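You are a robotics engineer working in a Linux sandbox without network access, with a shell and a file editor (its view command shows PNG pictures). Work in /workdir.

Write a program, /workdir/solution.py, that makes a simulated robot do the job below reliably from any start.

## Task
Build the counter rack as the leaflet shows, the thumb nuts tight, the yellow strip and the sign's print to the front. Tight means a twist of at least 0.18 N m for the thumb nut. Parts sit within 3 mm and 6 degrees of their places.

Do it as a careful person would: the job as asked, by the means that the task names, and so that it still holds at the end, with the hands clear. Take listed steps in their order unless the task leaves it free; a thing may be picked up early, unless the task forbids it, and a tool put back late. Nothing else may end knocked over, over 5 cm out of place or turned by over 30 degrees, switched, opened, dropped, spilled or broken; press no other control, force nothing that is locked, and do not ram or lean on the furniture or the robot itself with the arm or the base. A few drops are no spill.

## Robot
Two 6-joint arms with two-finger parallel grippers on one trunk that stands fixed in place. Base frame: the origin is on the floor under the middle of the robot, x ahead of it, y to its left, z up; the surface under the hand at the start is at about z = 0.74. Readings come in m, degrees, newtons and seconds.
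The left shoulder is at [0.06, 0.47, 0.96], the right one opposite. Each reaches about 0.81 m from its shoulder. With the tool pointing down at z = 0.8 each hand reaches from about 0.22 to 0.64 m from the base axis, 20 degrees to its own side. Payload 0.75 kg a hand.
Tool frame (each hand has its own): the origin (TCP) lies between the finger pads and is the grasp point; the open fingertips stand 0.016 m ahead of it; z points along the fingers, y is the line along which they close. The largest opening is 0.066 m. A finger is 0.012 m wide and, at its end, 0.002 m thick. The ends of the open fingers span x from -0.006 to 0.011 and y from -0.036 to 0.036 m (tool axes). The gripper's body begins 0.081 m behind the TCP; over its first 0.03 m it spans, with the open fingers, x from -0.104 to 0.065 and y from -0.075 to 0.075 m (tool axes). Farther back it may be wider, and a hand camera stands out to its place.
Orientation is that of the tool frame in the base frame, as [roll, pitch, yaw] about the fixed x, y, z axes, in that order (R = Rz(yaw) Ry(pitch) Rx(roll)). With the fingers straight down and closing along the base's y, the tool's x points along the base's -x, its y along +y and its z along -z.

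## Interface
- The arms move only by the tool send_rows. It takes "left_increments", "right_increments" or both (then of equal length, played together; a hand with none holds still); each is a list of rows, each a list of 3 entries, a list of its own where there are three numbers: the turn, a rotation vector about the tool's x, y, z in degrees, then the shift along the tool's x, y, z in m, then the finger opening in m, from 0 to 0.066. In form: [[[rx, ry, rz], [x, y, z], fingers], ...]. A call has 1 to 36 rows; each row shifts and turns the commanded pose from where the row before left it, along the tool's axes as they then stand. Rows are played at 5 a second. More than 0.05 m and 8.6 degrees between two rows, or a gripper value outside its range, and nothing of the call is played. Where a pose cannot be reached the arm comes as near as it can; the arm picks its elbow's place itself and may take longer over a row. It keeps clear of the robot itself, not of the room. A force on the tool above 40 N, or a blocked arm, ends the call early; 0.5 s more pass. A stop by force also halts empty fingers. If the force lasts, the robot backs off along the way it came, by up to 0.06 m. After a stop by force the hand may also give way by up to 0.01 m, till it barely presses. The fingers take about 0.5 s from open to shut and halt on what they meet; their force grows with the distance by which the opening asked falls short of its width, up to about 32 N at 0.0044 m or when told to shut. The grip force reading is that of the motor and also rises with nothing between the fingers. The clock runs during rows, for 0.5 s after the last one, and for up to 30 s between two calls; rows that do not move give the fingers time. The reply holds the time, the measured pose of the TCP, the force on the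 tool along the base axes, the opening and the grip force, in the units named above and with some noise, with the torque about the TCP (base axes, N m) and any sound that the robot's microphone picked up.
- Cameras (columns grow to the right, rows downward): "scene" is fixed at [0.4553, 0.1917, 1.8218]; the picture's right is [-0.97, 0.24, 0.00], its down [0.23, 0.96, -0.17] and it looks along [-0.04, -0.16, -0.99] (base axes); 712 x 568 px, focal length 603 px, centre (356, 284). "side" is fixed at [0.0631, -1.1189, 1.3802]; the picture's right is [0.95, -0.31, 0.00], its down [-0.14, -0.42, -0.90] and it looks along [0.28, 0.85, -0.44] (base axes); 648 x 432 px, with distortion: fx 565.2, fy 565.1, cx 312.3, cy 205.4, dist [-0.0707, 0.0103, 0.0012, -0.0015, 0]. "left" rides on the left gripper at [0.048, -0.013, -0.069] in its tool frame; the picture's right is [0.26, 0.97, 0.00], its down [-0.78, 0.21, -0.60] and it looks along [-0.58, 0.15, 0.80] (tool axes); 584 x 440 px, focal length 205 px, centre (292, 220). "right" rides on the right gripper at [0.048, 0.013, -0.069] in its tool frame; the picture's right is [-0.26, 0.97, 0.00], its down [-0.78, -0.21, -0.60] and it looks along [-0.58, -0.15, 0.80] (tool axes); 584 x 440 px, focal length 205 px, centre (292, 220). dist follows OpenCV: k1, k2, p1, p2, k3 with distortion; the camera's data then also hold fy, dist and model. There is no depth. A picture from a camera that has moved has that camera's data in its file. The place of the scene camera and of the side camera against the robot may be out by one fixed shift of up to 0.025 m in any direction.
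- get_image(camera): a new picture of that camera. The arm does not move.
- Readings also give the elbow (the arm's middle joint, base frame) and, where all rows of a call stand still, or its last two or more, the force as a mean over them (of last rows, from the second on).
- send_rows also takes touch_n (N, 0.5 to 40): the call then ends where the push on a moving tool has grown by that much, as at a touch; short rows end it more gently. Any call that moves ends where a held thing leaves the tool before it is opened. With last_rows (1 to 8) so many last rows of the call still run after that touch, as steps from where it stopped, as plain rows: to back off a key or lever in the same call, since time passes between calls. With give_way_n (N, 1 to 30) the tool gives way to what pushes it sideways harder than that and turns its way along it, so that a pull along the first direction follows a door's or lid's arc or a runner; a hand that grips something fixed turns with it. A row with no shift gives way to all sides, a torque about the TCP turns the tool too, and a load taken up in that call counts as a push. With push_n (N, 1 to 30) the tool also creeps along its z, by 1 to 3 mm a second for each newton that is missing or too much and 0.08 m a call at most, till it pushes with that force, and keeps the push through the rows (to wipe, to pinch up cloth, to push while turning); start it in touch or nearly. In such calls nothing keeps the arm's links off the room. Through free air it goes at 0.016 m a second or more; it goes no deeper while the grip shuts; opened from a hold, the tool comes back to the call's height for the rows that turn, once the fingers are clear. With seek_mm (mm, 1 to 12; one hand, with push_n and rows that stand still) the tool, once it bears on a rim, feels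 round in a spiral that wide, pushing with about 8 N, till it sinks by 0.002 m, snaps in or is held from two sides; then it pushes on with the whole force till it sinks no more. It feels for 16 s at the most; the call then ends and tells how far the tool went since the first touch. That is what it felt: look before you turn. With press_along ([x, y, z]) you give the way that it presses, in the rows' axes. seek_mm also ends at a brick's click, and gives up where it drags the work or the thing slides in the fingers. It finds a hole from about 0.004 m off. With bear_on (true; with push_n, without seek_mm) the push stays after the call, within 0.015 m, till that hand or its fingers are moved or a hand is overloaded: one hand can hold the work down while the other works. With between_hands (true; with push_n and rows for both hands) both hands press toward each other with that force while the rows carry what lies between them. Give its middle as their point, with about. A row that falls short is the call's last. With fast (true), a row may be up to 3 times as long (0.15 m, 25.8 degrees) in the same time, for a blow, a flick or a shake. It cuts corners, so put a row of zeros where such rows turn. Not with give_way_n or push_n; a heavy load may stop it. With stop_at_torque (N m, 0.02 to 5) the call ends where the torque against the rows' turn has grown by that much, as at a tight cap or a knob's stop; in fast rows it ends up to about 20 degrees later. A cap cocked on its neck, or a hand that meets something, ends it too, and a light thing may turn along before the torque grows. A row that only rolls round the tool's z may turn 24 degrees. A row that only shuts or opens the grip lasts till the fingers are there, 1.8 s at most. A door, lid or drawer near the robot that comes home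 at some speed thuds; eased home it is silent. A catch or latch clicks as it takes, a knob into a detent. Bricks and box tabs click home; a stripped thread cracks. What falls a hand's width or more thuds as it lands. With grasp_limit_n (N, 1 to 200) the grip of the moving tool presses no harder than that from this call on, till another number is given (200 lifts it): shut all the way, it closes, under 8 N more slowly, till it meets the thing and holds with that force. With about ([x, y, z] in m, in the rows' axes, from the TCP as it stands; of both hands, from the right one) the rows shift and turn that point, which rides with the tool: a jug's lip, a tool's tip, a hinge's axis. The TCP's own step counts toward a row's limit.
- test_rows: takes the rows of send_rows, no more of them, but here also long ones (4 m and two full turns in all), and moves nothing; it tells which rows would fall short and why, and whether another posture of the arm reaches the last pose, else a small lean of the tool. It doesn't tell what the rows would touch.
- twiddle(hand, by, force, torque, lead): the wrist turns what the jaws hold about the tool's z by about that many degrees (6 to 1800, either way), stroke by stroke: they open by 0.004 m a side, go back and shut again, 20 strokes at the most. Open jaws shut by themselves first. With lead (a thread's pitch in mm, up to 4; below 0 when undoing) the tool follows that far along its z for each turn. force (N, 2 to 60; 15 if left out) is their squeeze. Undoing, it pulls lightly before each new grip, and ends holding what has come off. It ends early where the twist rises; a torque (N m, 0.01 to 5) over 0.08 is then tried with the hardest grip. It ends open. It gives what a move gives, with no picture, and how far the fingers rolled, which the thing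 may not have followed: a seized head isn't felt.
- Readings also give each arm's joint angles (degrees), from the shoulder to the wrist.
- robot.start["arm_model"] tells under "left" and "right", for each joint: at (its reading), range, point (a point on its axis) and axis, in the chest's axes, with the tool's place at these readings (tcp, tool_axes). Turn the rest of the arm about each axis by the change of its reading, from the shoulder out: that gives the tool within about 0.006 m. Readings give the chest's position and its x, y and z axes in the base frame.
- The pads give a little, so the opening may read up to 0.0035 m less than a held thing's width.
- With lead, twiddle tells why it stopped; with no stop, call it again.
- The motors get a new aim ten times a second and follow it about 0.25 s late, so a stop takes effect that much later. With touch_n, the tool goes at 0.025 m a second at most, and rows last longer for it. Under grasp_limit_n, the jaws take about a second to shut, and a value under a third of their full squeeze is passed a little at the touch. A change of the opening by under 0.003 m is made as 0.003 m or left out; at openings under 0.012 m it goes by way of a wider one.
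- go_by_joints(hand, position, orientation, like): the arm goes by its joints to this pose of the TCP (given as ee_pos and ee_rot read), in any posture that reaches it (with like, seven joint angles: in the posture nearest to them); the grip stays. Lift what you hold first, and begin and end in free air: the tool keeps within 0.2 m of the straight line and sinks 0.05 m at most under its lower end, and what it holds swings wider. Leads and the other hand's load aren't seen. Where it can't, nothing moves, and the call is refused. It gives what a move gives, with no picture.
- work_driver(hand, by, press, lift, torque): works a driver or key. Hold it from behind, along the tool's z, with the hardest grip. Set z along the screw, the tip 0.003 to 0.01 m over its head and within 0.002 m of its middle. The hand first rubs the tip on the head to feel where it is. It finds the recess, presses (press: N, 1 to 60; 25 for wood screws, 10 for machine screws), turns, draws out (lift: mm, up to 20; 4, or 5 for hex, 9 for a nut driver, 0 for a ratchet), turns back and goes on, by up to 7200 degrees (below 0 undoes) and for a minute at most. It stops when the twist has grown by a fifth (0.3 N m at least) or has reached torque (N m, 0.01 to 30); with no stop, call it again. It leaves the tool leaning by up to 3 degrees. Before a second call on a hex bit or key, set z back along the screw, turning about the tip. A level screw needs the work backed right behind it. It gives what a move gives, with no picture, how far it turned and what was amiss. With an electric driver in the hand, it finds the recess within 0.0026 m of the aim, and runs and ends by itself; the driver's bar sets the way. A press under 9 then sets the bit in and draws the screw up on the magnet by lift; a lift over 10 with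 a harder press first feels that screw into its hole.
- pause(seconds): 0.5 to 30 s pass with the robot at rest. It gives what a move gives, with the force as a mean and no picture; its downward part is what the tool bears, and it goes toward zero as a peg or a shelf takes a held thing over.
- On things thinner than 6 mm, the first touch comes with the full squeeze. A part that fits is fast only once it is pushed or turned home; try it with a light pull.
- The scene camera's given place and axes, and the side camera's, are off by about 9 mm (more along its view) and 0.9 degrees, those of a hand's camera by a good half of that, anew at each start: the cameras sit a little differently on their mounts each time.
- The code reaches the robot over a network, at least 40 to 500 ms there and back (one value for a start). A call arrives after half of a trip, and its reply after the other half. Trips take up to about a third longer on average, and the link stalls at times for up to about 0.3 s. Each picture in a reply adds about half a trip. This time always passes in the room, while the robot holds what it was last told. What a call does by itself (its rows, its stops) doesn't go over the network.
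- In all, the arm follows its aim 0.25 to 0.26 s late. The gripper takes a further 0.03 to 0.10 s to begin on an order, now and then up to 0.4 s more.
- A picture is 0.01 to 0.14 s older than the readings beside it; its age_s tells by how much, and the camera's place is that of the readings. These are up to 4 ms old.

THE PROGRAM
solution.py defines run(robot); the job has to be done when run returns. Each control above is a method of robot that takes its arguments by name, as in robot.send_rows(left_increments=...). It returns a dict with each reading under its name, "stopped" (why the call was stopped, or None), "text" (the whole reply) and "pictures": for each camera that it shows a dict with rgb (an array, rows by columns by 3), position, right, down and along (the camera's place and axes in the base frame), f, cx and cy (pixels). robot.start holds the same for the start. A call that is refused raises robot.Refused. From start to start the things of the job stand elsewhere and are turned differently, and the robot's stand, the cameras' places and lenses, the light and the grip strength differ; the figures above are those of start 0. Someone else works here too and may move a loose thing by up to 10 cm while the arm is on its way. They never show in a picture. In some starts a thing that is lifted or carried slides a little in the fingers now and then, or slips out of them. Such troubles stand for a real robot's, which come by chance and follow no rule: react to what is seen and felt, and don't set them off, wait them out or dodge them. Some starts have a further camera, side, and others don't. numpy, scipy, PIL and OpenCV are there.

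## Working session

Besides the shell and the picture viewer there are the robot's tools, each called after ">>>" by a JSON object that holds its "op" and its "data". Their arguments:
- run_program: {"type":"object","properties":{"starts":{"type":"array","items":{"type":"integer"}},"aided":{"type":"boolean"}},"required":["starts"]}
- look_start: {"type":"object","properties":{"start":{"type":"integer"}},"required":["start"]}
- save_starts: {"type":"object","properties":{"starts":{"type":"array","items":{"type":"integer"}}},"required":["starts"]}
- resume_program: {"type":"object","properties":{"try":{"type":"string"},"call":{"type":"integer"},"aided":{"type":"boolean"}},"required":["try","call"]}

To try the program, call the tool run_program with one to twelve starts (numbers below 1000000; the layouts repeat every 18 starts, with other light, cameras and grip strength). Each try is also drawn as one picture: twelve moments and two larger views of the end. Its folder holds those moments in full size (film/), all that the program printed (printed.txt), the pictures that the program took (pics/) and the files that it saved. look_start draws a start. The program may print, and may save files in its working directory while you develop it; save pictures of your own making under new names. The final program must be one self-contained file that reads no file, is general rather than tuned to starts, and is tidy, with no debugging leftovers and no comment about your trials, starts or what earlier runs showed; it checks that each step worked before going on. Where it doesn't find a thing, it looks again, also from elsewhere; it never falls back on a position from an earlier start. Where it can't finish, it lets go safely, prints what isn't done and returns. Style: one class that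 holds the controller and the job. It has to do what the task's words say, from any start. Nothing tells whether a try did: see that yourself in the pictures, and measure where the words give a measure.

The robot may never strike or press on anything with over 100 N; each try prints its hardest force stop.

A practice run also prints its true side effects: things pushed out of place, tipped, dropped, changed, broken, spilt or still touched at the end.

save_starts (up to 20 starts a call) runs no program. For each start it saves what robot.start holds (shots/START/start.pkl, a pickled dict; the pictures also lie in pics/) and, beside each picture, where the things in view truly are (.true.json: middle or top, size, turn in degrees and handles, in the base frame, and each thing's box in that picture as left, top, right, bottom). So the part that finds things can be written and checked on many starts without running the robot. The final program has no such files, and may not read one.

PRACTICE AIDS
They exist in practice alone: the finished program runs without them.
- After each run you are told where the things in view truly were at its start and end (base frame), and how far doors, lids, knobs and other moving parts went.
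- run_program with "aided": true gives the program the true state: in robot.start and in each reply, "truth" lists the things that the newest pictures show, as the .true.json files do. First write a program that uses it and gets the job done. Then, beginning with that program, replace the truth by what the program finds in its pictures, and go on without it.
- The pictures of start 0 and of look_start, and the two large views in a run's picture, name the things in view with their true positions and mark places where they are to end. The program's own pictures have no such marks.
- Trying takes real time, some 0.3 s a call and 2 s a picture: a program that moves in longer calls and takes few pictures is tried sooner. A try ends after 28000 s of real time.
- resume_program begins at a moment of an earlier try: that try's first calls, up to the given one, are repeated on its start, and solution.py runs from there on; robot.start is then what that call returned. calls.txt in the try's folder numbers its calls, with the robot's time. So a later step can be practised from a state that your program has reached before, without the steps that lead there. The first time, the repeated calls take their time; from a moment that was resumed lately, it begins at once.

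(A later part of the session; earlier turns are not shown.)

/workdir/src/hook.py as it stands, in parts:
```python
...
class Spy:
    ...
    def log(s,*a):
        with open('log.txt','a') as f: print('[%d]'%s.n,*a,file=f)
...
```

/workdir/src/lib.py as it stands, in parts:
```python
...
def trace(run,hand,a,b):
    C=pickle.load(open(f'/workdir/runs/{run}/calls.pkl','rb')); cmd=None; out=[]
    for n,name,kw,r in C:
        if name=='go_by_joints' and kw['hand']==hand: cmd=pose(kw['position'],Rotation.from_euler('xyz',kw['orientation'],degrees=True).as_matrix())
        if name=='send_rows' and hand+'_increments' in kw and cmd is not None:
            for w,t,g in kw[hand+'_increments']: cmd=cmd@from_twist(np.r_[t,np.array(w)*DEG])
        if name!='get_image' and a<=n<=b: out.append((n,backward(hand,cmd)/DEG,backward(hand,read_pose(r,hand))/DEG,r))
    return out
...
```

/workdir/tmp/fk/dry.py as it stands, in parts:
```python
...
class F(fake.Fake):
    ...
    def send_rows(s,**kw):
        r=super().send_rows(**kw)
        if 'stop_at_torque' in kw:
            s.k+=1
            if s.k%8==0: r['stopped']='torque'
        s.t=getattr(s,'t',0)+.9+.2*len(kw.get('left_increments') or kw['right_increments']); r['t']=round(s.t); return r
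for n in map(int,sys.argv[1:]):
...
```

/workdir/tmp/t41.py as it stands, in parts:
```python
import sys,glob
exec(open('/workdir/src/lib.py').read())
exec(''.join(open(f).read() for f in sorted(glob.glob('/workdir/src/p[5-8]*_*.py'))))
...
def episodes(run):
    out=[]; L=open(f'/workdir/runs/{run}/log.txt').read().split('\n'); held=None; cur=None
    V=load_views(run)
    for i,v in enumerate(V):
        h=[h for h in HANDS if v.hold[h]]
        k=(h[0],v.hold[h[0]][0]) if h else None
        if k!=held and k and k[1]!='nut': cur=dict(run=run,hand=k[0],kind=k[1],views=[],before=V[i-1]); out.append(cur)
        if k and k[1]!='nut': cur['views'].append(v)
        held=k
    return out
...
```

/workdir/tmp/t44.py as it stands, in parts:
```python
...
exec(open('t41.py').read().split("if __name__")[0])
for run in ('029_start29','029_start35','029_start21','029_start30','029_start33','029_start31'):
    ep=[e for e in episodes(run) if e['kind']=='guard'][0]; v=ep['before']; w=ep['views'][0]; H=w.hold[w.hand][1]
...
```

```bash
cd /workdir/tmp; cat > t50.py <<'E'
exec(open('/workdir/src/lib.py').read())
import re
for run in ('029_start21','029_start23','029_start30','029_start31','029_start33'):
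    C={c[0]:c for c in pickle.load(open(f'/workdir/runs/{run}/calls.pkl','rb'))}; L=open(f'/workdir/runs/{run}/log.txt').read().split('\n')
    M=[(int(l[1:l.index(']')]),l.split()[2],l) for l in L if ' miss ' in l]; S={int(l[1:l.index(']')]) for l in L if '] settle' in l}
    out=[]
    for (a,k,la),(b,k2,lb) in zip(M,M[1:]):
        mid=[C[n] for n in range(a+1,b+1) if C[n][1]=='send_rows']
        if k==k2 and not any(a<=n<=b for n in S) and 1<=len(mid)<=2 and b-a<=4:
            h='left' if 'left_increments' in mid[0][2] else 'right'; p=np.array(C[a][3].get(h+'_ee_pos',None) or C[a-2][3][h+'_ee_pos'])
            out.append(k[:2]+' '+' '.join('%s'%((np.array(m[3][h+'_ee_pos'])-p)*1e3).round().astype(int).tolist() for m in mid).replace(', ',',')+' z'+str(round(1000*float(re.findall(r'\[(0\.\d+), ',lb)[-1]))))
    print(run,' | '.join(out))
E
python3 t50.py
```

```text
029_start21 gu [0,0,-12] [0,0,-24] z756 | po [-1,-1,-13] [0,-1,-26] z756 | po [0,-2,-18] [1,-1,-28] z756 | po [0,0,-16] [0,0,-28] z756 | po [1,1,-11] [0,1,-26] z758 | pa [1,0,-10] [2,1,-17] z881 | si [1,1,-11] [1,1,-23] z888 | si [-2,1,-4] z903 | si [-1,0,-3] z903 | si [-1,1,-12] [-2,1,-17] z884 | si [-2,0,-5] z903 | si [0,0,-5] z903 | si [-1,0,-3] z903
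029_start23 gu [1,-1,-15] [1,-1,-26] z756 | po [0,1,-13] [0,1,-27] z756 | po [0,0,-14] [0,2,-27] z756 | po [0,0,-13] [1,0,-27] z756 | po [-1,0,-13] [0,0,-26] z756 | pa [0,0,-13] [1,0,-18] z881 | si [0,-1,-11] [0,-1,-19] z889 | si [0,-1,-5] z903 | si [0,0,-4] z903 | si [0,0,-7] z900 | si [-1,0,-2] z903 | si [1,1,-3] z903 | si [-1,-1,-4] z903 | si [0,0,-5] z903 | si [0,0,-10] [0,0,-23] z884
029_start30 gu [0,1,-15] [0,1,-27] z756 | po [-2,-1,-16] [-1,-1,-26] z756 | po [0,1,-13] [0,1,-26] z756 | po [1,0,-12] [1,-1,-26] z756 | po [0,0,-14] [0,0,-29] z756 | pa [0,0,-12] [0,0,-17] z881 | si [1,0,-13] [1,0,-24] z884
029_start31 gu [0,0,-12] [0,0,-26] z756 | po [0,2,-6] z778 | po [3,-1,-14] [3,-1,-27] z756 | po [1,1,-10] [1,1,-24] z757 | po [1,0,-13] [1,1,-27] z756 | po [0,0,-14] [1,0,-28] z756 | pa [-1,1,-15] [0,0,-21] z881 | si [0,-1,-13] [0,-2,-23] z884 | si [1,-1,-3] z902 | si [1,0,-5] z903 | si [-1,-1,-17] [0,-2,-24] z884 | si [1,0,-3] z903 | si [1,-2,-4] z903 | si [2,0,-3] z903 | si [-2,-1,-14] [-1,-1,-26] z884
029_start33 gu [0,0,-15] [0,0,-31] z756 | po [0,2,-10] z778 | po [1,2,-6] z778 | po [1,2,-8] z778 | po [0,2,-4] z778 | po [1,3,-7] z778 | po [2,2,-9] z778 | po [0,2,-7] z778 | po [1,1,-10] z778 | po [1,1,-11] [2,4,-12] z778 | po [0,2,-8] z778 | po [2,1,-7] z778 | po [1,3,-8] z778 | po [1,1,-7] z778 | po [-1,2,-7] z778 | po [1,1,-9] z778 | po [1,0,-10] [2,0,-26] z758 | po [1,0,-16] [1,2,-29] z756 | po [1,0,-11] [1,-1,-26] z756 | po [0,0,-11] [0,0,-25] z756 | pa [1,0,-11] [1,-1,-15] z879 | pa [3,-2,-5] z892 | pa [0,0,-14] [0,-1,-19] z881 | si [0,-1,-13] [0,-1,-23] z884
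```

```bash
cd /workdir/src; wc -l p*.py hook.py x*.py; cat p7_hands.py
```

```text
    45 p0_head.py
   122 p1_geom.py
   263 p2_vision.py
   281 p3_parts.py
   164 p3b_survey.py
    66 p4_styles.py
   389 p5_control.py
   175 p6_survey.py
   256 p7_hands.py
   393 p8_job.py
     4 p9_tail.py
   138 hook.py
    34 x1.py
    29 x2.py
    34 x3.py
    29 x4.py
    31 x5.py
    26 x6.py
    22 x7.py
    20 x8.py
    16 x9.py
     1 xa.py
     3 xb.py
    25 xc.py
  2566 total

    # ---------------------------------------------------------------- handling

    def stance(self, hand, places, grip, opening, rise, ignore, limit=np.inf):
        """Of the places that a part may have, the best one for this grip, with its cost.

        The hand has to be clear of other things there and able to rise.
        """
        tools, best = places @ grip, (limit, None)
        leans = np.arccos(np.clip(-tools[:, 2, 2], -1, 1)) / (30 * DEG) + 4 * np.abs(tools[:, 2, 1])
        for index in np.argsort(leans, kind="stable"):
            if leans[index] >= min(best[0], 2.4):
                break
            q = backward(hand, tools[index])
            cost = leans[index] + 0.3 * (q[5] / np.pi) ** 2 + 0.3 * q[3] ** 2
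            lifted = [shift(z=z) @ tools[index] for z in (0, rise / 2, rise)]
            if cost < best[0] and all(reachable(hand, tool) for tool in lifted):
                lifted += [self.raised(hand, tools[index], tools[index][2, 3] + z) for z in (0.06, 0.12)]
                gaps = self.clearances(hand, lifted, opening, [OTHER[hand], *ignore], loaded=False)
                cost += 30 * np.maximum(0, 0.015 - gaps).sum()
                if gaps.min() > 2 * MM and cost < best[0]:
                    best = cost, places[index]
        return best if best[1] is not None else (np.inf, None)

    def choose_grip(self, hands, part, seats, rise, grips=None):
        """The hand and the grip that suit both the part's place and one of the seats, or None."""
        style, best = STYLES[part.kind], SimpleNamespace(cost=np.inf, hand=None)
        takes = (flat_side_up(part.place) if style.spins is ROUND else part.place) @ style.takes
        if not seats:
            return None
        puts = np.concatenate([seat @ style.spins for seat in seats])
        options = [(cost, np.arccos(np.clip(-(takes @ grip)[:, 2, 2].min(), -1, 1)) / (30 * DEG),
                    np.arccos(np.clip(-(puts @ grip)[:, 2, 2].min(), -1, 1)) / (30 * DEG), grip)
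                   for cost, grip in grips or style.grips]
        for cost, least_take, least_put, grip in sorted(options, key=lambda option: sum(option[:3])):
            for hand in hands:
                if cost + least_take + least_put >= best.cost or max(least_take, least_put) > 2.4:
                    break
                taking, take = self.stance(hand, takes, grip, style.opening, style.lift, [part],
                                           best.cost - cost - least_put)
                if take is not None:
                    putting, put = self.stance(hand, puts, grip, style.opening, rise, [part], best.cost - cost - taking)
                    if put is not None:
                        best = SimpleNamespace(cost=cost + taking + putting, hand=hand, grip=grip, seat=put,
                                               take=inverse(part.place) @ take)
        return best if best.hand else None

    def close_in(self, hand, tool, height):
        """Settles at a height above a pose and comes straight down to it."""
        self.move(hand, shift(z=height) @ tool)
        self.settle(hand, shift(z=height) @ tool, across=MM)
        self.move(hand, tool, 0.04)

    def reach_for(self, hand, part, grip):
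        """Brings the open fingers round a part, after a look at it from just above."""
        style, tool = STYLES[part.kind], part.place @ grip
        self.make_room(hand, tool[:3, 3])
        self.travel(hand, self.raised(hand, tool, tool[2, 3] + style.hover), style.opening)
        self.pinpoint(part, self.look(hand))
        self.close_in(hand, part.place @ grip, 0.012)

    def pinpoint(self, part, view):
        """Measures a part that is about to be gripped. The guard's shiny wire is measured along with its stand."""
        doubt, swivel = 3.5, 0 if STYLES[part.kind].spins is ROUND and part.place[2, 2] > 0.9 else 2
        if part is self.guard and part.carrier and self.sight(self.with_load(part.carrier), view, doubt, swivel).seen:
            doubt, swivel = 0.4, 0.4
        found = self.find([part], view, doubt, swivel, sway=2.5 * (part is self.guard))
        if not found.seen:
            self.forget(part)
            raise RuntimeError("the %s isn't where it was" % part.kind)
        part.place = found.place

    def check_grip(self, hand, part):
        if not 0.45 < self.opening(hand) / STYLES[part.kind].width < 1 + 0.005 / STYLES[part.kind].width:
            self.arms[hand].held = None
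            self.forget(part)
            raise RuntimeError("the fingers don't hold the %s" % part.kind)

    def pick(self, part, choice):
        """Takes a part with the chosen grip, lifts it and checks how it sits in the fingers."""
        hand, arm = choice.hand, self.arms[choice.hand]
        self.reach_for(hand, part, choice.take @ choice.grip)
        pinch = choice.grip @ pose(PINCH)
        offset = to_twist(inverse(self.tool(hand) @ pose(PINCH)) @ part.place @ choice.take @ pinch)
        self.set_grip(hand, 0)
        self.check_grip(hand, part)
        # The pads centre the part and turn it into their plane; only the guard's wire may stay rolled.
        offset *= ALONG_PADS + np.eye(6)[3] * (part is self.guard)
        arm.hold = arm.grasp = pose(PINCH) @ from_twist(offset) @ inverse(pinch)
        arm.held, part.carrier = part, None
        self.rise(hand, STYLES[part.kind].lift, 0.05)
        self.check_grip(hand, part)
        self.check_hold(hand, self.look(hand))

    def forget(self, part):
        """Notes that a part, and what it stood on, have to be looked for."""
        part.examined = (part.carrier or part).examined = False
        if part.kind == "nut":
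            self.parts = without(self.parts, [part])

    def lose_part(self, hand):
        part, self.arms[hand].held = self.arms[hand].held, None
        if part is not None:
            self.forget(part)

    def check_hold(self, hand, view, second=None, rack_doubt=None):
        """Measures how the held part sits in the fingers, in the hand's own view and perhaps the watcher's too.

        It is looked for where it was gripped, and farther off only if it has plainly slid along the pads. As far
        as the second view shows the rack to stand elsewhere, within its doubt, that goes into the hold as well.
        """
        arm, part, fits = self.arms[hand], self.arms[hand].held, []
        guess, screens = view.tool @ arm.grasp, self.others(hand, [part])
        play = spread(guess, view.tool @ pose(PINCH), *STYLES[part.kind].play)
        for basis in (play, play * SLID):
            targets = [target(view, part.outline, guess, np.pad(basis, ((0, 0), (0, 12 if second else 0))), screens)]
            if second:
                depth = np.r_[0.01 * apply(inverse(guess), second.camera[:3, 3]), 0, 0, 0][:, None]
                slack = combined(adjoint(guess, self.watched.place) @ self.watched.doubt, depth,
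                                 spread(guess, guess, 0.3, 0.2))
                targets.append(target(second, part.outline, guess, np.hstack([basis, rack_doubt, slack]),
                                      self.others(second.hand, [part])))
            fits.append(locate(*targets))
            if fits[0].share > 0.7:
                break
        found = fits[0]
        if fits[-1].merit > 1.25 * found.merit and fits[-1].share > 0.5:
            found = fits[-1]
            arm.grasp = arm.grasp @ from_twist(basis @ (found.state[:6] * ALONG_PADS))
        if found.count >= 15 and found.share >= 0.35:
            arm.hold = inverse(view.tool) @ found.place
            if second:
                arm.hold = arm.hold @ from_twist(rack_doubt @ found.state[6:12])
        part.place = self.tool(hand) @ arm.hold

    def post_watcher(self, hand, rack, seat):
        """Brings the other hand to where its camera sees the held part go onto its seat, if there is such a place."""
        arm, self.watcher, self.watched = self.arms[hand], OTHER[hand], None
        entry, feet = STYLES[arm.held.kind].entry, STYLES[arm.held.kind].feet
        marks = np.vstack([apply(seat, feet + (entry + z) * UP) for z in (0.004, arm.held.points[:, 2].max() / 2)])
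        around = apply(rack[0].place, [(*socket, PLATE) for socket in SOCKETS] if arm.held is self.pan else PLATE * UP)
        self.reserved = [solid for z in (0, entry + 0.04)
                         for solid in arm_solids(hand, shift(z=z) @ seat @ inverse(arm.hold))]
        try:
            goal = self.vantage(self.watcher, marks, 0.27 if arm.held is self.pan else 0.2, 0, 40, [arm.held, hand], 0, around)
        except RuntimeError:
            return
        finally:
            self.reserved = []
        self.travel(self.watcher, goal, OPEN)
        self.watched = self.find(rack, self.look(self.watcher, (5, 1.2)), 4, 1.5)
        if not self.watched.seen:
            raise RuntimeError("the rack isn't where it was")

    def watch(self, rack):
        """A view from the watching hand, with its camera set where it truly is against the rack."""
        view = self.look(self.watcher, (0.3, 0.1))
        reference = self.find(rack, view, 1, 0.3, self.watched.place)
        if reference.seen:
            self.watched = reference
        elif reference.count > 150 * reference.share:
            raise RuntimeError("the rack isn't where it was")
        view.camera = inverse(reference.change) @ view.camera
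        return view

    def measure(self, hand, rack):
        """Updates where the rack is and how the held part sits in the fingers, from one or both cameras."""
        arm, view = self.arms[hand], self.look(hand)
        found = self.sight(rack, view, self.rack_doubt, self.rack_doubt / 4)
        self.rack_doubt = min(np.hypot(0.8, norm(found.doubt[:2]).max() / MM), 4)
        if self.watched is not None:
            held = view.tool @ arm.grasp
            doubt = combined(adjoint(held, found.place) @ found.doubt, spread(held, held, (1, 0.5, 1), 0.2))
            self.check_hold(hand, view, self.watch(rack), doubt)
        elif found.seen:
            self.check_hold(hand, view)
        else:
            raise RuntimeError("the %s can't be seen against the rack" % arm.held.kind)

    def miss(self, part, seat):
        """How far a part's feet are beside and above their places, and how far it is tilted."""
        feet, local = STYLES[part.kind].feet, inverse(seat) @ part.place
        offsets = apply(local, feet) - feet
        return norm(offsets[:, :2]).max(), offsets[:, 2].max(), tilt_of(local)

    def lower(self, hand, depths, slack):
        """Lowers the tool to one depth after another till it stays behind by this much; tells whether it does."""
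        start = self.planned(hand)
        high = self.tool(hand)[2, 3] - start[2, 3]
        for depth in depths:
            self.move(hand, shift(z=-depth - high) @ start, 0.03, rest=2)
            if self.tool(hand)[2, 3] > start[2, 3] - depth + slack:
                return True
        return False

    def insert(self, hand, rack, local):
        """Lowers the held part onto its seat, which is given in the frame of the rack's first part.

        If the part stays up on a rim, it is lifted and tried a little to one side.
        """
        arm, part = self.arms[hand], self.arms[hand].held
        style = STYLES[part.kind]

        def over(seat, height):
            return shift(z=style.entry + height) @ rack[0].place @ seat @ inverse(arm.hold)

        high = self.raised(hand, over(local, 0.01), over(local, 0.05 if part is self.sign else 0.03)[2, 3])
        self.travel(hand, high, other_stays=self.watched is not None)
        for aside in SLOT_SEARCH if part is self.sign else SEARCH:
            seat = shift(*aside) @ local
            self.measure(hand, rack, 1.5 if any(aside) else 4)
            for _ in range(4):
                self.move(hand, over(seat, 0.005), 0.05)
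                self.settle(hand, over(seat, 0.005), arm.hold[:3, 3], angle=0.5 * DEG)
                self.measure(hand, rack, 1)
                beside, _, tilt = self.miss(part, rack[0].place @ seat)
                if beside < 1.1 * MM and tilt < 1.5 * DEG:
                    break
            start = self.planned(hand)
            self.lower(hand, (0.014, style.entry + 0.007), 0.005)
            self.measure(hand, rack, 1)
            _, above, tilt = self.miss(part, rack[0].place @ seat)
            if above < 2.5 * MM and tilt < 2.5 * DEG:
                return
            self.move(hand, self.raised(hand, start, start[2, 3] + 0.008), 0.05)
        raise RuntimeError("the %s doesn't go into its place" % part.kind)

    def let_go(self, hand, rise=0.05):
        arm = self.arms[hand]
        self.relax(hand)
        part, arm.held = arm.held, None
        part.place = self.tool(hand) @ arm.hold
        self.set_grip(hand, STYLES[part.kind].opening)
        if rise:
            self.rise(hand, rise)

    def set_down(self, hand, seat):
        """Puts the held part down on a flat spot."""
        arm, part = self.arms[hand], self.arms[hand].held
        tool = seat @ inverse(arm.hold)
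        self.make_room(hand, seat[:3, 3])
        self.travel(hand, self.raised(hand, tool, tool[2, 3] + 0.03))
        self.check_hold(hand, self.look(hand))
        self.move(hand, shift(z=0.012) @ seat @ inverse(arm.hold))
        self.move(hand, shift(z=-0.005) @ seat @ inverse(arm.hold), 0.03, rest=2)
        self.let_go(hand)
        part.place, part.examined = seat, False

    def free_spots(self, part, room):
        """Spots on the table and in the fitted pan with this much room round them."""
        spots = self.table_spots[distances(self.table_spots, footprints(without(self.parts, [part])), 1) > room]
        if self.pan.fitted and room < 0.05:
            inside = apply(self.pan.place, grid((-0.04, -0.02, 0, 0.02, 0.04), (-0.05, -0.02), [PAN_FLOOR]))
            nuts = solids_of(without(self.of_kind("nut"), [part]))
            spots = np.vstack([inside[distances(inside, nuts, 1) > 0.035], spots])
        return spots
```

```bash
cd /workdir/src; cat p8_job.py
```

```text
    # ---------------------------------------------------------------- placing the base

    def socket_grips(self, hand, places):
        """The best grips on each socket of the base, with the tool's poses as far as it can follow the places."""
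        for socket in SOCKETS:
            options = []
            for yaw, lean in grid(np.arange(0, 360, 30) * DEG, np.array([0, 12, -12, 24, -24, 36, -36, 48, -48]) * DEG):
                grip = gripping((*socket, SOCKET_GRIP), yaw, lean)
                tools = list(takewhile(lambda tool: reachable(hand, shift(z=0.025) @ tool, REACH - 0.005),
                                       (place @ grip for place in places)))
                if len(tools) > 1 and self.clearances(hand, tools[:1], SOCKET_OPENING, [OTHER[hand]]) > 3 * MM:
                    gaps = self.clearances(hand, tools, SOCKET_OPENING, [self.base, OTHER[hand]])
                    rolls = np.abs(np.diff([backward(hand, tool)[5] for tool in tools[:1] + tools]))
                    count = int(np.cumprod((gaps > 0.006) & (rolls < 1)).sum())
                    merit = 30 * min(gaps[:max(count, 1)].min(), 0.02) - abs(lean)
                    options.append(SimpleNamespace(socket=socket, grip=grip, tools=tools[:count], merit=merit))
            yield from sorted(options, key=lambda option: -len(option.tools) - 4 * option.merit)[:8]

    def choose_sockets(self, places):
        """How many of the places the base can be taken through, and by which grips: with both hands, else with one."""
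        grips, best = {hand: list(self.socket_grips(hand, places)) for hand in HANDS}, (1, 0, {})
        for left, right in product(*grips.values()):
            if left.socket[0] != right.socket[0] and min(len(left.tools), len(right.tools)) >= best[0]:
                apart = [a[1, 3] > b[1, 3] + 0.05 and distances(
                    np.vstack([apply(a, BODY_POINTS), forearm_points("left", a)]), arm_solids("right", b)).min() > 0.02
                    for a, b in zip(left.tools, right.tools)]
                merit = left.merit + right.merit + 0.3 * (left.socket[1] != right.socket[1])
                best = max(best, (int(np.cumprod(apart).sum()), merit, {"left": left, "right": right}),
                           key=lambda option: option[:2])
        if best[0] < 2:
            best = max([best] + [(min(len(grip.tools), 8), grip.merit, {hand: grip})
                                 for hand in HANDS for grip in grips[hand]], key=lambda option: option[:2])
        return best[0], best[2]

    def slide_base(self, route):
        """Takes the base by its sockets as far along a route as one grip allows; tells whether it could.

        Two hands lift it a little, so that its feet don't catch on the table's edge.
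        """
        places = [level(self.base.place, TABLE)] + [lying_at(state) for state in route]
        count, grips = self.choose_sockets(places)
        if count < 2:
            return False
        paths, lift = {}, shift(z=0.014 if len(grips) > 1 else 0)
        for hand, choice in grips.items():
            self.travel(hand, self.raised(hand, choice.tools[0], choice.tools[0][2, 3] + 0.06), SOCKET_OPENING,
                        other_stays=bool(paths))
            if not self.sight([self.base], self.look(hand), 7, 3).seen:
                raise RuntimeError("the base isn't where it was")
            error = pose((self.base.place @ choice.grip - choice.tools[0])[:3, 3])
            self.close_in(hand, error @ choice.tools[0], 0.022)
            paths[hand] = [self.arms[hand].goal] + [backward(hand, lift @ error @ tool) for tool in choice.tools[:count]]
        self.send({hand: self.rows_still(hand, 2, 0) for hand in grips})
        if min(map(self.opening, grips)) < SOCKET_RADIUS:
            raise RuntimeError("the fingers don't hold the base")
        self.follow(paths, 0.05, rest=2)
        for _ in range(2):
            for hand in grips:
                self.arms[hand].bias += 0.8 * (self.arms[hand].goal - self.joints(hand))
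            self.play({hand: [self.aim_for(hand, self.arms[hand].goal)] for hand in grips}, rest=2)
        for hand in grips:
            self.arms[hand].bias[1:] = 0
        self.follow({hand: self.straight(hand, inverse(lift) @ self.planned(hand)) for hand in grips}, 0.02, rest=2)
        self.shift_parts(self.with_load(self.base), places[count - 1] @ inverse(self.base.place))
        for hand in grips:
            self.arms[hand].bias = np.zeros(6)
            self.relax(hand)
        self.send({hand: self.rows_still(hand, 2, SOCKET_OPENING) for hand in grips})
        for hand in reversed(grips):
            self.rise(hand, 0.05)
            self.park(hand, other_stays=True)
        return True

    def place_base(self):
        """Slides and turns the base until it faces the robot with all its studs in reach."""
        for _ in range(6):
            self.examine(self.base)
            route = base_route(self.base.place, without(self.parts, self.with_load(self.base)), self.table_edge)
            if not route or not self.slide_base(route):
                break
            self.survey()
        self.examine(self.base)
        if abs(wrap(heading(self.base.place[:3, 0]) - FACING)) > 20 * DEG:
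            raise RuntimeError("the base doesn't come to face the front")
        for hand, socket in zip(STUD_HANDS, SOCKETS):
            self.stud_seat(hand, self.base.place @ shift(*socket, SEAT + POST_SHOULDER))

    # ---------------------------------------------------------------- fitting the parts

    def holder(self, kind):
        return next((hand for hand, arm in self.arms.items() if arm.held and arm.held.kind == kind), None)

    def mount(self, part, rack, local):
        """Takes a part to its seat on the rack, lets go of it and checks that it stands there."""
        style, hand = STYLES[part.kind], self.holder(part.kind)
        if hand is None:
            self.examine(part.carrier or part)
            if part is self.sign:
                self.examine(part)
            choice = self.choose_grip(HANDS, part, [rack[0].place @ local], style.entry + 0.012)
            if choice is None:
                raise RuntimeError("there is no grip for the %s" % part.kind)
            self.pick(part, choice)
            hand = choice.hand
        arm = self.arms[hand]
        seat = self.stance(hand, rack[0].place @ local @ style.spins, inverse(arm.hold), style.opening,
                           style.entry + 0.006, [part])[1]
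        if seat is None:
            raise RuntimeError("the %s can't be brought to its place as it is held" % part.kind)
        local = inverse(rack[0].place) @ seat
        self.post_watcher(hand, rack, seat)
        self.insert(hand, rack, local)
        self.let_go(hand)
        part.carrier = self.base
        if self.watched is None:
            self.watcher, self.watched = hand, self.find(rack, self.look(hand), 2, 0.5)
        twist = self.watch(rack, part, spread(part.place, part.place, (0.8, 0.8, 1), (1.5, 1.5, 0.5)))
        if twist is None:
            raise RuntimeError("the %s isn't seen in its place" % part.kind)
        part.place = part.place @ from_twist(twist)
        _, above, tilt = self.miss(part, rack[0].place @ local)
        if above > 3 * MM or tilt > 3.5 * DEG:
            raise RuntimeError("the %s doesn't stand straight in its place" % part.kind)
        part.place, part.fitted = rack[0].place @ local, True

    def loose(self, kind):
        """The parts of a kind that aren't fitted yet: first one that is held, then from left to right."""
        return sorted((part for part in self.of_kind(kind) if not part.fitted),
                      key=lambda part: (all(arm.held is not part for arm in self.arms.values()),
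                                        part.carrier is not self.base, -part.place[1, 3]))

    def fit_guard(self):
        self.mount(self.guard, [self.base], shift(0, PEGS[0][1], SEAT))

    def fit_post(self, socket):
        self.mount(self.loose("post")[0], [self.base], shift(*socket, SEAT))

    def fit_pan(self):
        posts = self.of_kind("post")
        studs = np.array([apply(inverse(self.base.place) @ post.place, (0, 0, POST_TOP)) for post in posts])
        self.mount(self.pan, [self.base] + posts, shift(*studs[:, :2].mean(0), SEAT + POST_SHOULDER))

    def fit_sign(self):
        self.mount(self.sign, [self.pan] + self.of_kind("nut"), shift(0, SLOT_Y, PAN_FLOOR))

    # ---------------------------------------------------------------- the thumb nuts

    def stud_seat(self, hand, hole):
        """The pose of a nut that has just slipped onto the stud in a hole, tilted as little as the hand's reach demands."""
        foot = hole[:3, 3] + (POST_TOP - POST_SHOULDER - STYLES["nut"].entry) * UP
        for tilt in range(0, 10):
            seat = pointing(hand, foot, 0, tilt * DEG) @ turn(0, np.pi)
            if reachable(hand, shift(z=0.012) @ seat @ turn(2, np.pi) @ NUT_GRIP, REACH - 0.003):
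                return seat
        raise RuntimeError("a stud is out of reach")

    def handy(self, hands, nut, place, rack=(), lean=0):
        """Whether one of these hands can take a nut at this place at this lean, even with the rack built."""
        style, gone, limit = STYLES["nut"], [nut] + self.loose("post") * (lean == 0), 0.8 if lean == 0 else 2.2
        self.reserved = list(rack)
        found = any(self.stance(hand, flat_side_up(place) @ ROUND, nut_grip(side * lean), style.opening, 0.045, gone,
                                limit)[1] is not None for hand in hands for side in {1, -1 if lean else 1})
        self.reserved = []
        return found

    def move_nut(self, hands, nut, rack=()):
        """Stands a nut where it is handy for one of these hands, or else takes it a step towards that."""
        spots = [spot for spot in self.free_spots(nut, 0.045) if distances(spot[None], rack)[0] > 0.03]
        for takers, attitude, lean in ((hands, 0, 0), (HANDS, 0, 0), (HANDS, 90, 45), (HANDS, 180, 135)):
            seats = [place for spot in spots for place in resting_poses(spot, NUT_RADIUS, NUT_HEIGHT)
                     if abs(tilt_of(place) - attitude * DEG) < DEG and self.handy(takers, nut, place, rack, lean)]
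            choice = self.choose_grip(HANDS, nut, seats, 0.012)
            if choice:
                self.pick(nut, choice)
                return self.set_down(choice.hand, choice.seat)
        raise RuntimeError("there is no grip for a nut")

    def sort_nuts(self):
        """Stands up the nuts that have fallen over, and takes those away that the rack would overshadow."""
        route = base_route(self.base.place, without(self.parts, [self.base] + self.of_kind("nut")), self.table_edge)
        rack = moved(lying_at(route[-1]) if route else self.base.place,
                     [box((0, 0, 0.08), (HALF_LENGTH + 0.01, HALF_DEPTH + 0.01, 0.08))])
        if self.holder("nut"):
            self.put_aside(self.holder("nut"))
        if len(self.of_kind("nut")) < 4:
            raise RuntimeError("a nut isn't found")
        for nut in self.of_kind("nut"):
            for _ in range(5):
                self.examine_nut(nut)
                if tilt_of(nut.place) < 8 * DEG and self.handy(HANDS, nut, nut.place, rack):
                    break
                self.move_nut(HANDS, nut, rack)

    def fetch_nut(self, hand, seat):
        """Gets an upright nut into a hand from above; rights it or hands it on by way of a free spot if need be."""
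        holder = self.holder("nut")
        if holder == hand and tilt_of(self.arms[hand].hold @ NUT_GRIP) < 8 * DEG:
            return None
        if holder:
            self.put_aside(holder)
        if not self.loose("nut"):
            raise RuntimeError("no nut is found")
        nut = min(self.loose("nut"), key=lambda part: norm(part.place[:3, 3] - SHOULDER[hand]))
        for _ in range(5):
            self.examine_nut(nut)
            choice = self.choose_grip([hand], nut, [seat], 0.01, [(0, NUT_GRIP)])
            if choice and tilt_of(nut.place) < 8 * DEG:
                return self.pick(nut, choice)
            self.move_nut([hand], nut)
        raise RuntimeError("the nut doesn't come to stand upright")

    def put_aside(self, hand):
        """Sets the held part down on a free spot of the table."""
        arm = self.arms[hand]
        spots = self.free_spots(arm.held, 0.03 + norm(arm.held.points[:, :2]).max())
        seats = np.array([pose(spot) @ spin for spot in spots for spin in ROUND[::2]])
        seat = self.stance(hand, seats, inverse(arm.hold), STYLES[arm.held.kind].opening, 0.02, [arm.held])[1]
        if seat is None:
            raise RuntimeError("there is no room to put the %s down" % arm.held.kind)
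        self.set_down(hand, seat)

    def regrip(self, hand, nut):
        """Lets go of the nut on its stud, rolls the wrist back, grips again and presses down lightly."""
        arm = self.arms[hand]
        arm.goal, arm.way = self.joints(hand), np.zeros(6)
        rows = self.rows_along({hand: [self.aim_for(hand, arm.goal)]})[hand] + self.rows_still(hand, 1)
        rows += self.rows_still(hand, 1, STYLES["nut"].opening)
        self.send({hand: rows + self.rows_roll(hand, -STROKE / 2 - arm.goal[5], 23.5 * DEG) + self.rows_still(hand, 1)})
        tool = forward(hand, np.r_[backward(hand, nut.place @ NUT_GRIP)[:5], -STROKE / 2])
        self.settle(hand, tool, PINCH * UP, 1.8 * MM, 1.5 * DEG)
        rows = self.rows_still(hand, 2, 0) + self.rows_along({hand: [self.pressing_aim(hand, -4 * UP)]})[hand]
        self.send({hand: rows + self.rows_still(hand, 1)})
        self.check_grip(hand, nut)

    def twist(self, hand):
        return self.reading[hand + "_wrist_torque"] @ -self.tool(hand)[:3, 2]

    def draw_tight(self, hand):
        """Turns the gripped nut on in small steps; tells whether the twist has reached its due.

        Fingers that begin to slide show as a twist that rises no more, which will do if it is high enough.
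        """
        twists = [0.0]
        for step in range(26):
            angle = (5 if twists[-1] > TIGHT else 8) * DEG
            self.send({hand: self.rows_roll(hand, angle, 4.1 * DEG) + self.rows_still(hand, 1)})
            twists.append(self.twist(hand))
            if np.mean(twists[-2:]) > TIGHT + 0.08 or (step > 8 and np.mean(twists[-6:]) > TIGHT):
                return True
            if step > 8 and max(twists[-3:]) < TIGHT / 2:
                break
        return False

    def tighten(self, hand, nut):
        """Runs the nut down its stud stroke by stroke and tightens it."""
        floor = self.pan.place[2, 3] + PAN_FLOOR
        for _ in range(15):
            self.regrip(hand, nut)
            free = self.send({hand: self.rows_roll(hand, STROKE, 12 * DEG)}, stop_at_torque=0.1)
            nut.place = shift(z=-min(PITCH * STROKE / (2 * np.pi), nut.place[2, 3] - floor)) @ nut.place
            if not free:
                self.regrip(hand, nut)
                if self.draw_tight(hand):
                    return
        self.forget(nut)
        raise RuntimeError("the nut turns without drawing tight")

    def look_past(self, hand, top):
        """A view of a stud's top from above, with the held nut drawn back as far as that takes."""
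        arm = self.arms[hand]
        for back in np.arange(0, 0.04, 0.003):
            tool = top @ inverse(arm.hold) @ shift(-back)
            tool = self.raised(hand, tool, tool[2, 3] + 0.058)
            if not hidden(top[None, :3, 3], apply(tool, LENS), moved(tool @ arm.hold, NUT_SOLIDS), 0.007)[0]:
                break
        self.travel(hand, tool)
        return self.look(hand)

    def dip(self, hand, top, depths):
        """Lowers the held nut onto a stud's top and beyond; gives the pose at which it comes to rest."""
        arm = self.arms[hand]
        over = shift(z=0.005) @ top @ inverse(arm.hold)
        self.move(hand, over, 0.05)
        self.settle(hand, over, arm.hold[:3, 3], across=0.5 * MM)
        self.lower(hand, 0.005 + np.array(depths), 0.003)
        return self.tool(hand) @ arm.hold

    def slip_on(self, hand, top):
        """Slips the held nut over a stud; gives where the stud's top is.

        A first touch with the nut's rim tells the level at which the nut would only lie on the stud.
        """
        arm, view = self.arms[hand], self.look_past(hand, top)
        self.check_hold(hand, view)
        found = self.sight([self.pan], view, 4, 1)
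        if not found.seen:
            raise RuntimeError("the top pan isn't where it was")
        top = pose(find_stud(view, apply(found.change, top[:3, 3])), top[:3, :3])
        rim = 0.007 * arm.hold[1, :3]
        touch = apply(self.dip(hand, top @ pose(rim), (0.005, 0.009)), -rim)
        if abs(touch[2] - top[2, 3]) > 0.005:
            raise RuntimeError("the nut doesn't meet the stud")
        top[2, 3] = touch[2]
        for aside in SEARCH[:1] + SEARCH:
            self.move(hand, shift(z=0.008) @ self.tool(hand), 0.05)
            top[:3, 3] = find_stud(self.look_past(hand, top), top[:3, 3])
            if 2.2 * MM < top[2, 3] - self.dip(hand, shift(*aside) @ top, [0.007])[2, 3] < 6 * MM:
                return top
        raise RuntimeError("the nut doesn't slip onto the stud")

    def start_nut(self, hand, seat):
        """Puts a nut on a stud and leaves the open fingers round it."""
        arm, entry = self.arms[hand], shift(z=STYLES["nut"].entry)
        self.fetch_nut(hand, seat)
        nut = arm.held
        seat = self.stance(hand, seat @ ROUND, inverse(arm.hold), STYLES["nut"].opening, 0.008, [nut])[1]
        if seat is None:
            raise RuntimeError("the nut can't be brought to its stud as it is held")
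        self.make_room(hand, seat[:3, 3])
        seat = inverse(entry) @ self.slip_on(hand, entry @ seat)
        self.let_go(hand, 0)
        nut.place, nut.carrier = shift(*(NUT_HEAD * (UP - seat[:3, 2]))) @ seat, self.base
        self.move(hand, nut.place @ NUT_GRIP, 0.03)
        view = self.look(hand)
        if not any(self.find([nut], view, 1.5, 0, guess).seen for guess in (level(seat), seat)):
            self.forget(nut)
            raise RuntimeError("the nut doesn't stay on the stud")
        return nut

    def fit_nut(self, hand, socket):
        """Puts a nut on a stud, unless one sits there from before, and screws it down."""
        seat = self.stud_seat(hand, self.pan.place @ shift(*socket))
        nut = next((part for part in self.loose("nut") if part is not self.arms[hand].held
                    and norm((part.place - seat)[:2, 3]) < 0.008 and part.place[2, 3] > self.pan.place[2, 3]), None)
        if nut is None:
            nut = self.start_nut(hand, seat)
        else:
            seat = self.stance(hand, seat @ ROUND, NUT_GRIP, STYLES["nut"].opening, 0.008, [nut])[1]
            if seat is None:
                raise RuntimeError("the nut can't be turned on its stud")
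            nut.place = pose(nut.place[:3, 3], seat[:3, :3])
            self.reach_for(hand, nut, NUT_GRIP)
            nut.carrier = self.base
        self.tighten(hand, nut)
        self.relax(hand)
        self.set_grip(hand, STYLES["nut"].opening)
        self.rise(hand, 0.05)
        nut.place, nut.fitted = self.pan.place @ shift(*socket, PAN_FLOOR), True

    # ---------------------------------------------------------------- the job

    def recover(self):
        """Draws both hands up from whatever they are at, and looks at the table anew."""
        for hand, arm in self.arms.items():
            self.relax(hand)
            if arm.held is None and self.tool(hand)[2, 3] < 0.95:
                self.set_grip(hand, min(OPEN, self.opening(hand) + 0.012) if self.opening(hand) > 0.002 else 0)
            if self.tool(hand)[2, 3] < 1:
                self.rise(hand, 0.05)
        if self.scene_fix is not None:
            self.survey()

    def attempt(self, name, step):
        """Does a step, with a fresh look at the table after each fault; tells whether it worked."""
        for tries in range(5):
            try:
                if tries:
                    self.recover()
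                step()
                return True
            except (RuntimeError, self.robot.Refused) as fault:
                print("%s: %s" % (name, fault))
        return False

    def steps(self):
        return ([("finding the parts", self.get_bearings), ("sorting the nuts", self.sort_nuts),
                 ("the base", self.place_base), ("the guard", self.fit_guard)]
                + [("post %d" % (k + 1), partial(self.fit_post, socket)) for k, socket in enumerate(SOCKETS)]
                + [("the top pan", self.fit_pan)]
                + [("nut %d" % (k + 1), partial(self.fit_nut, *stud)) for k, stud in enumerate(zip(STUD_HANDS, SOCKETS))]
                + [("the sign", self.fit_sign)])

    def withdraw(self):
        for hand, arm in self.arms.items():
            if arm.held:
                self.put_aside(hand)
            self.park(hand)

    def build(self):
        undone = list(dropwhile(lambda step: self.attempt(*step), self.steps()))
        self.attempt("clearing the hands", self.withdraw)
        print("Not done: " + ", ".join(name for name, _ in undone) if undone else "The rack is built.")
```

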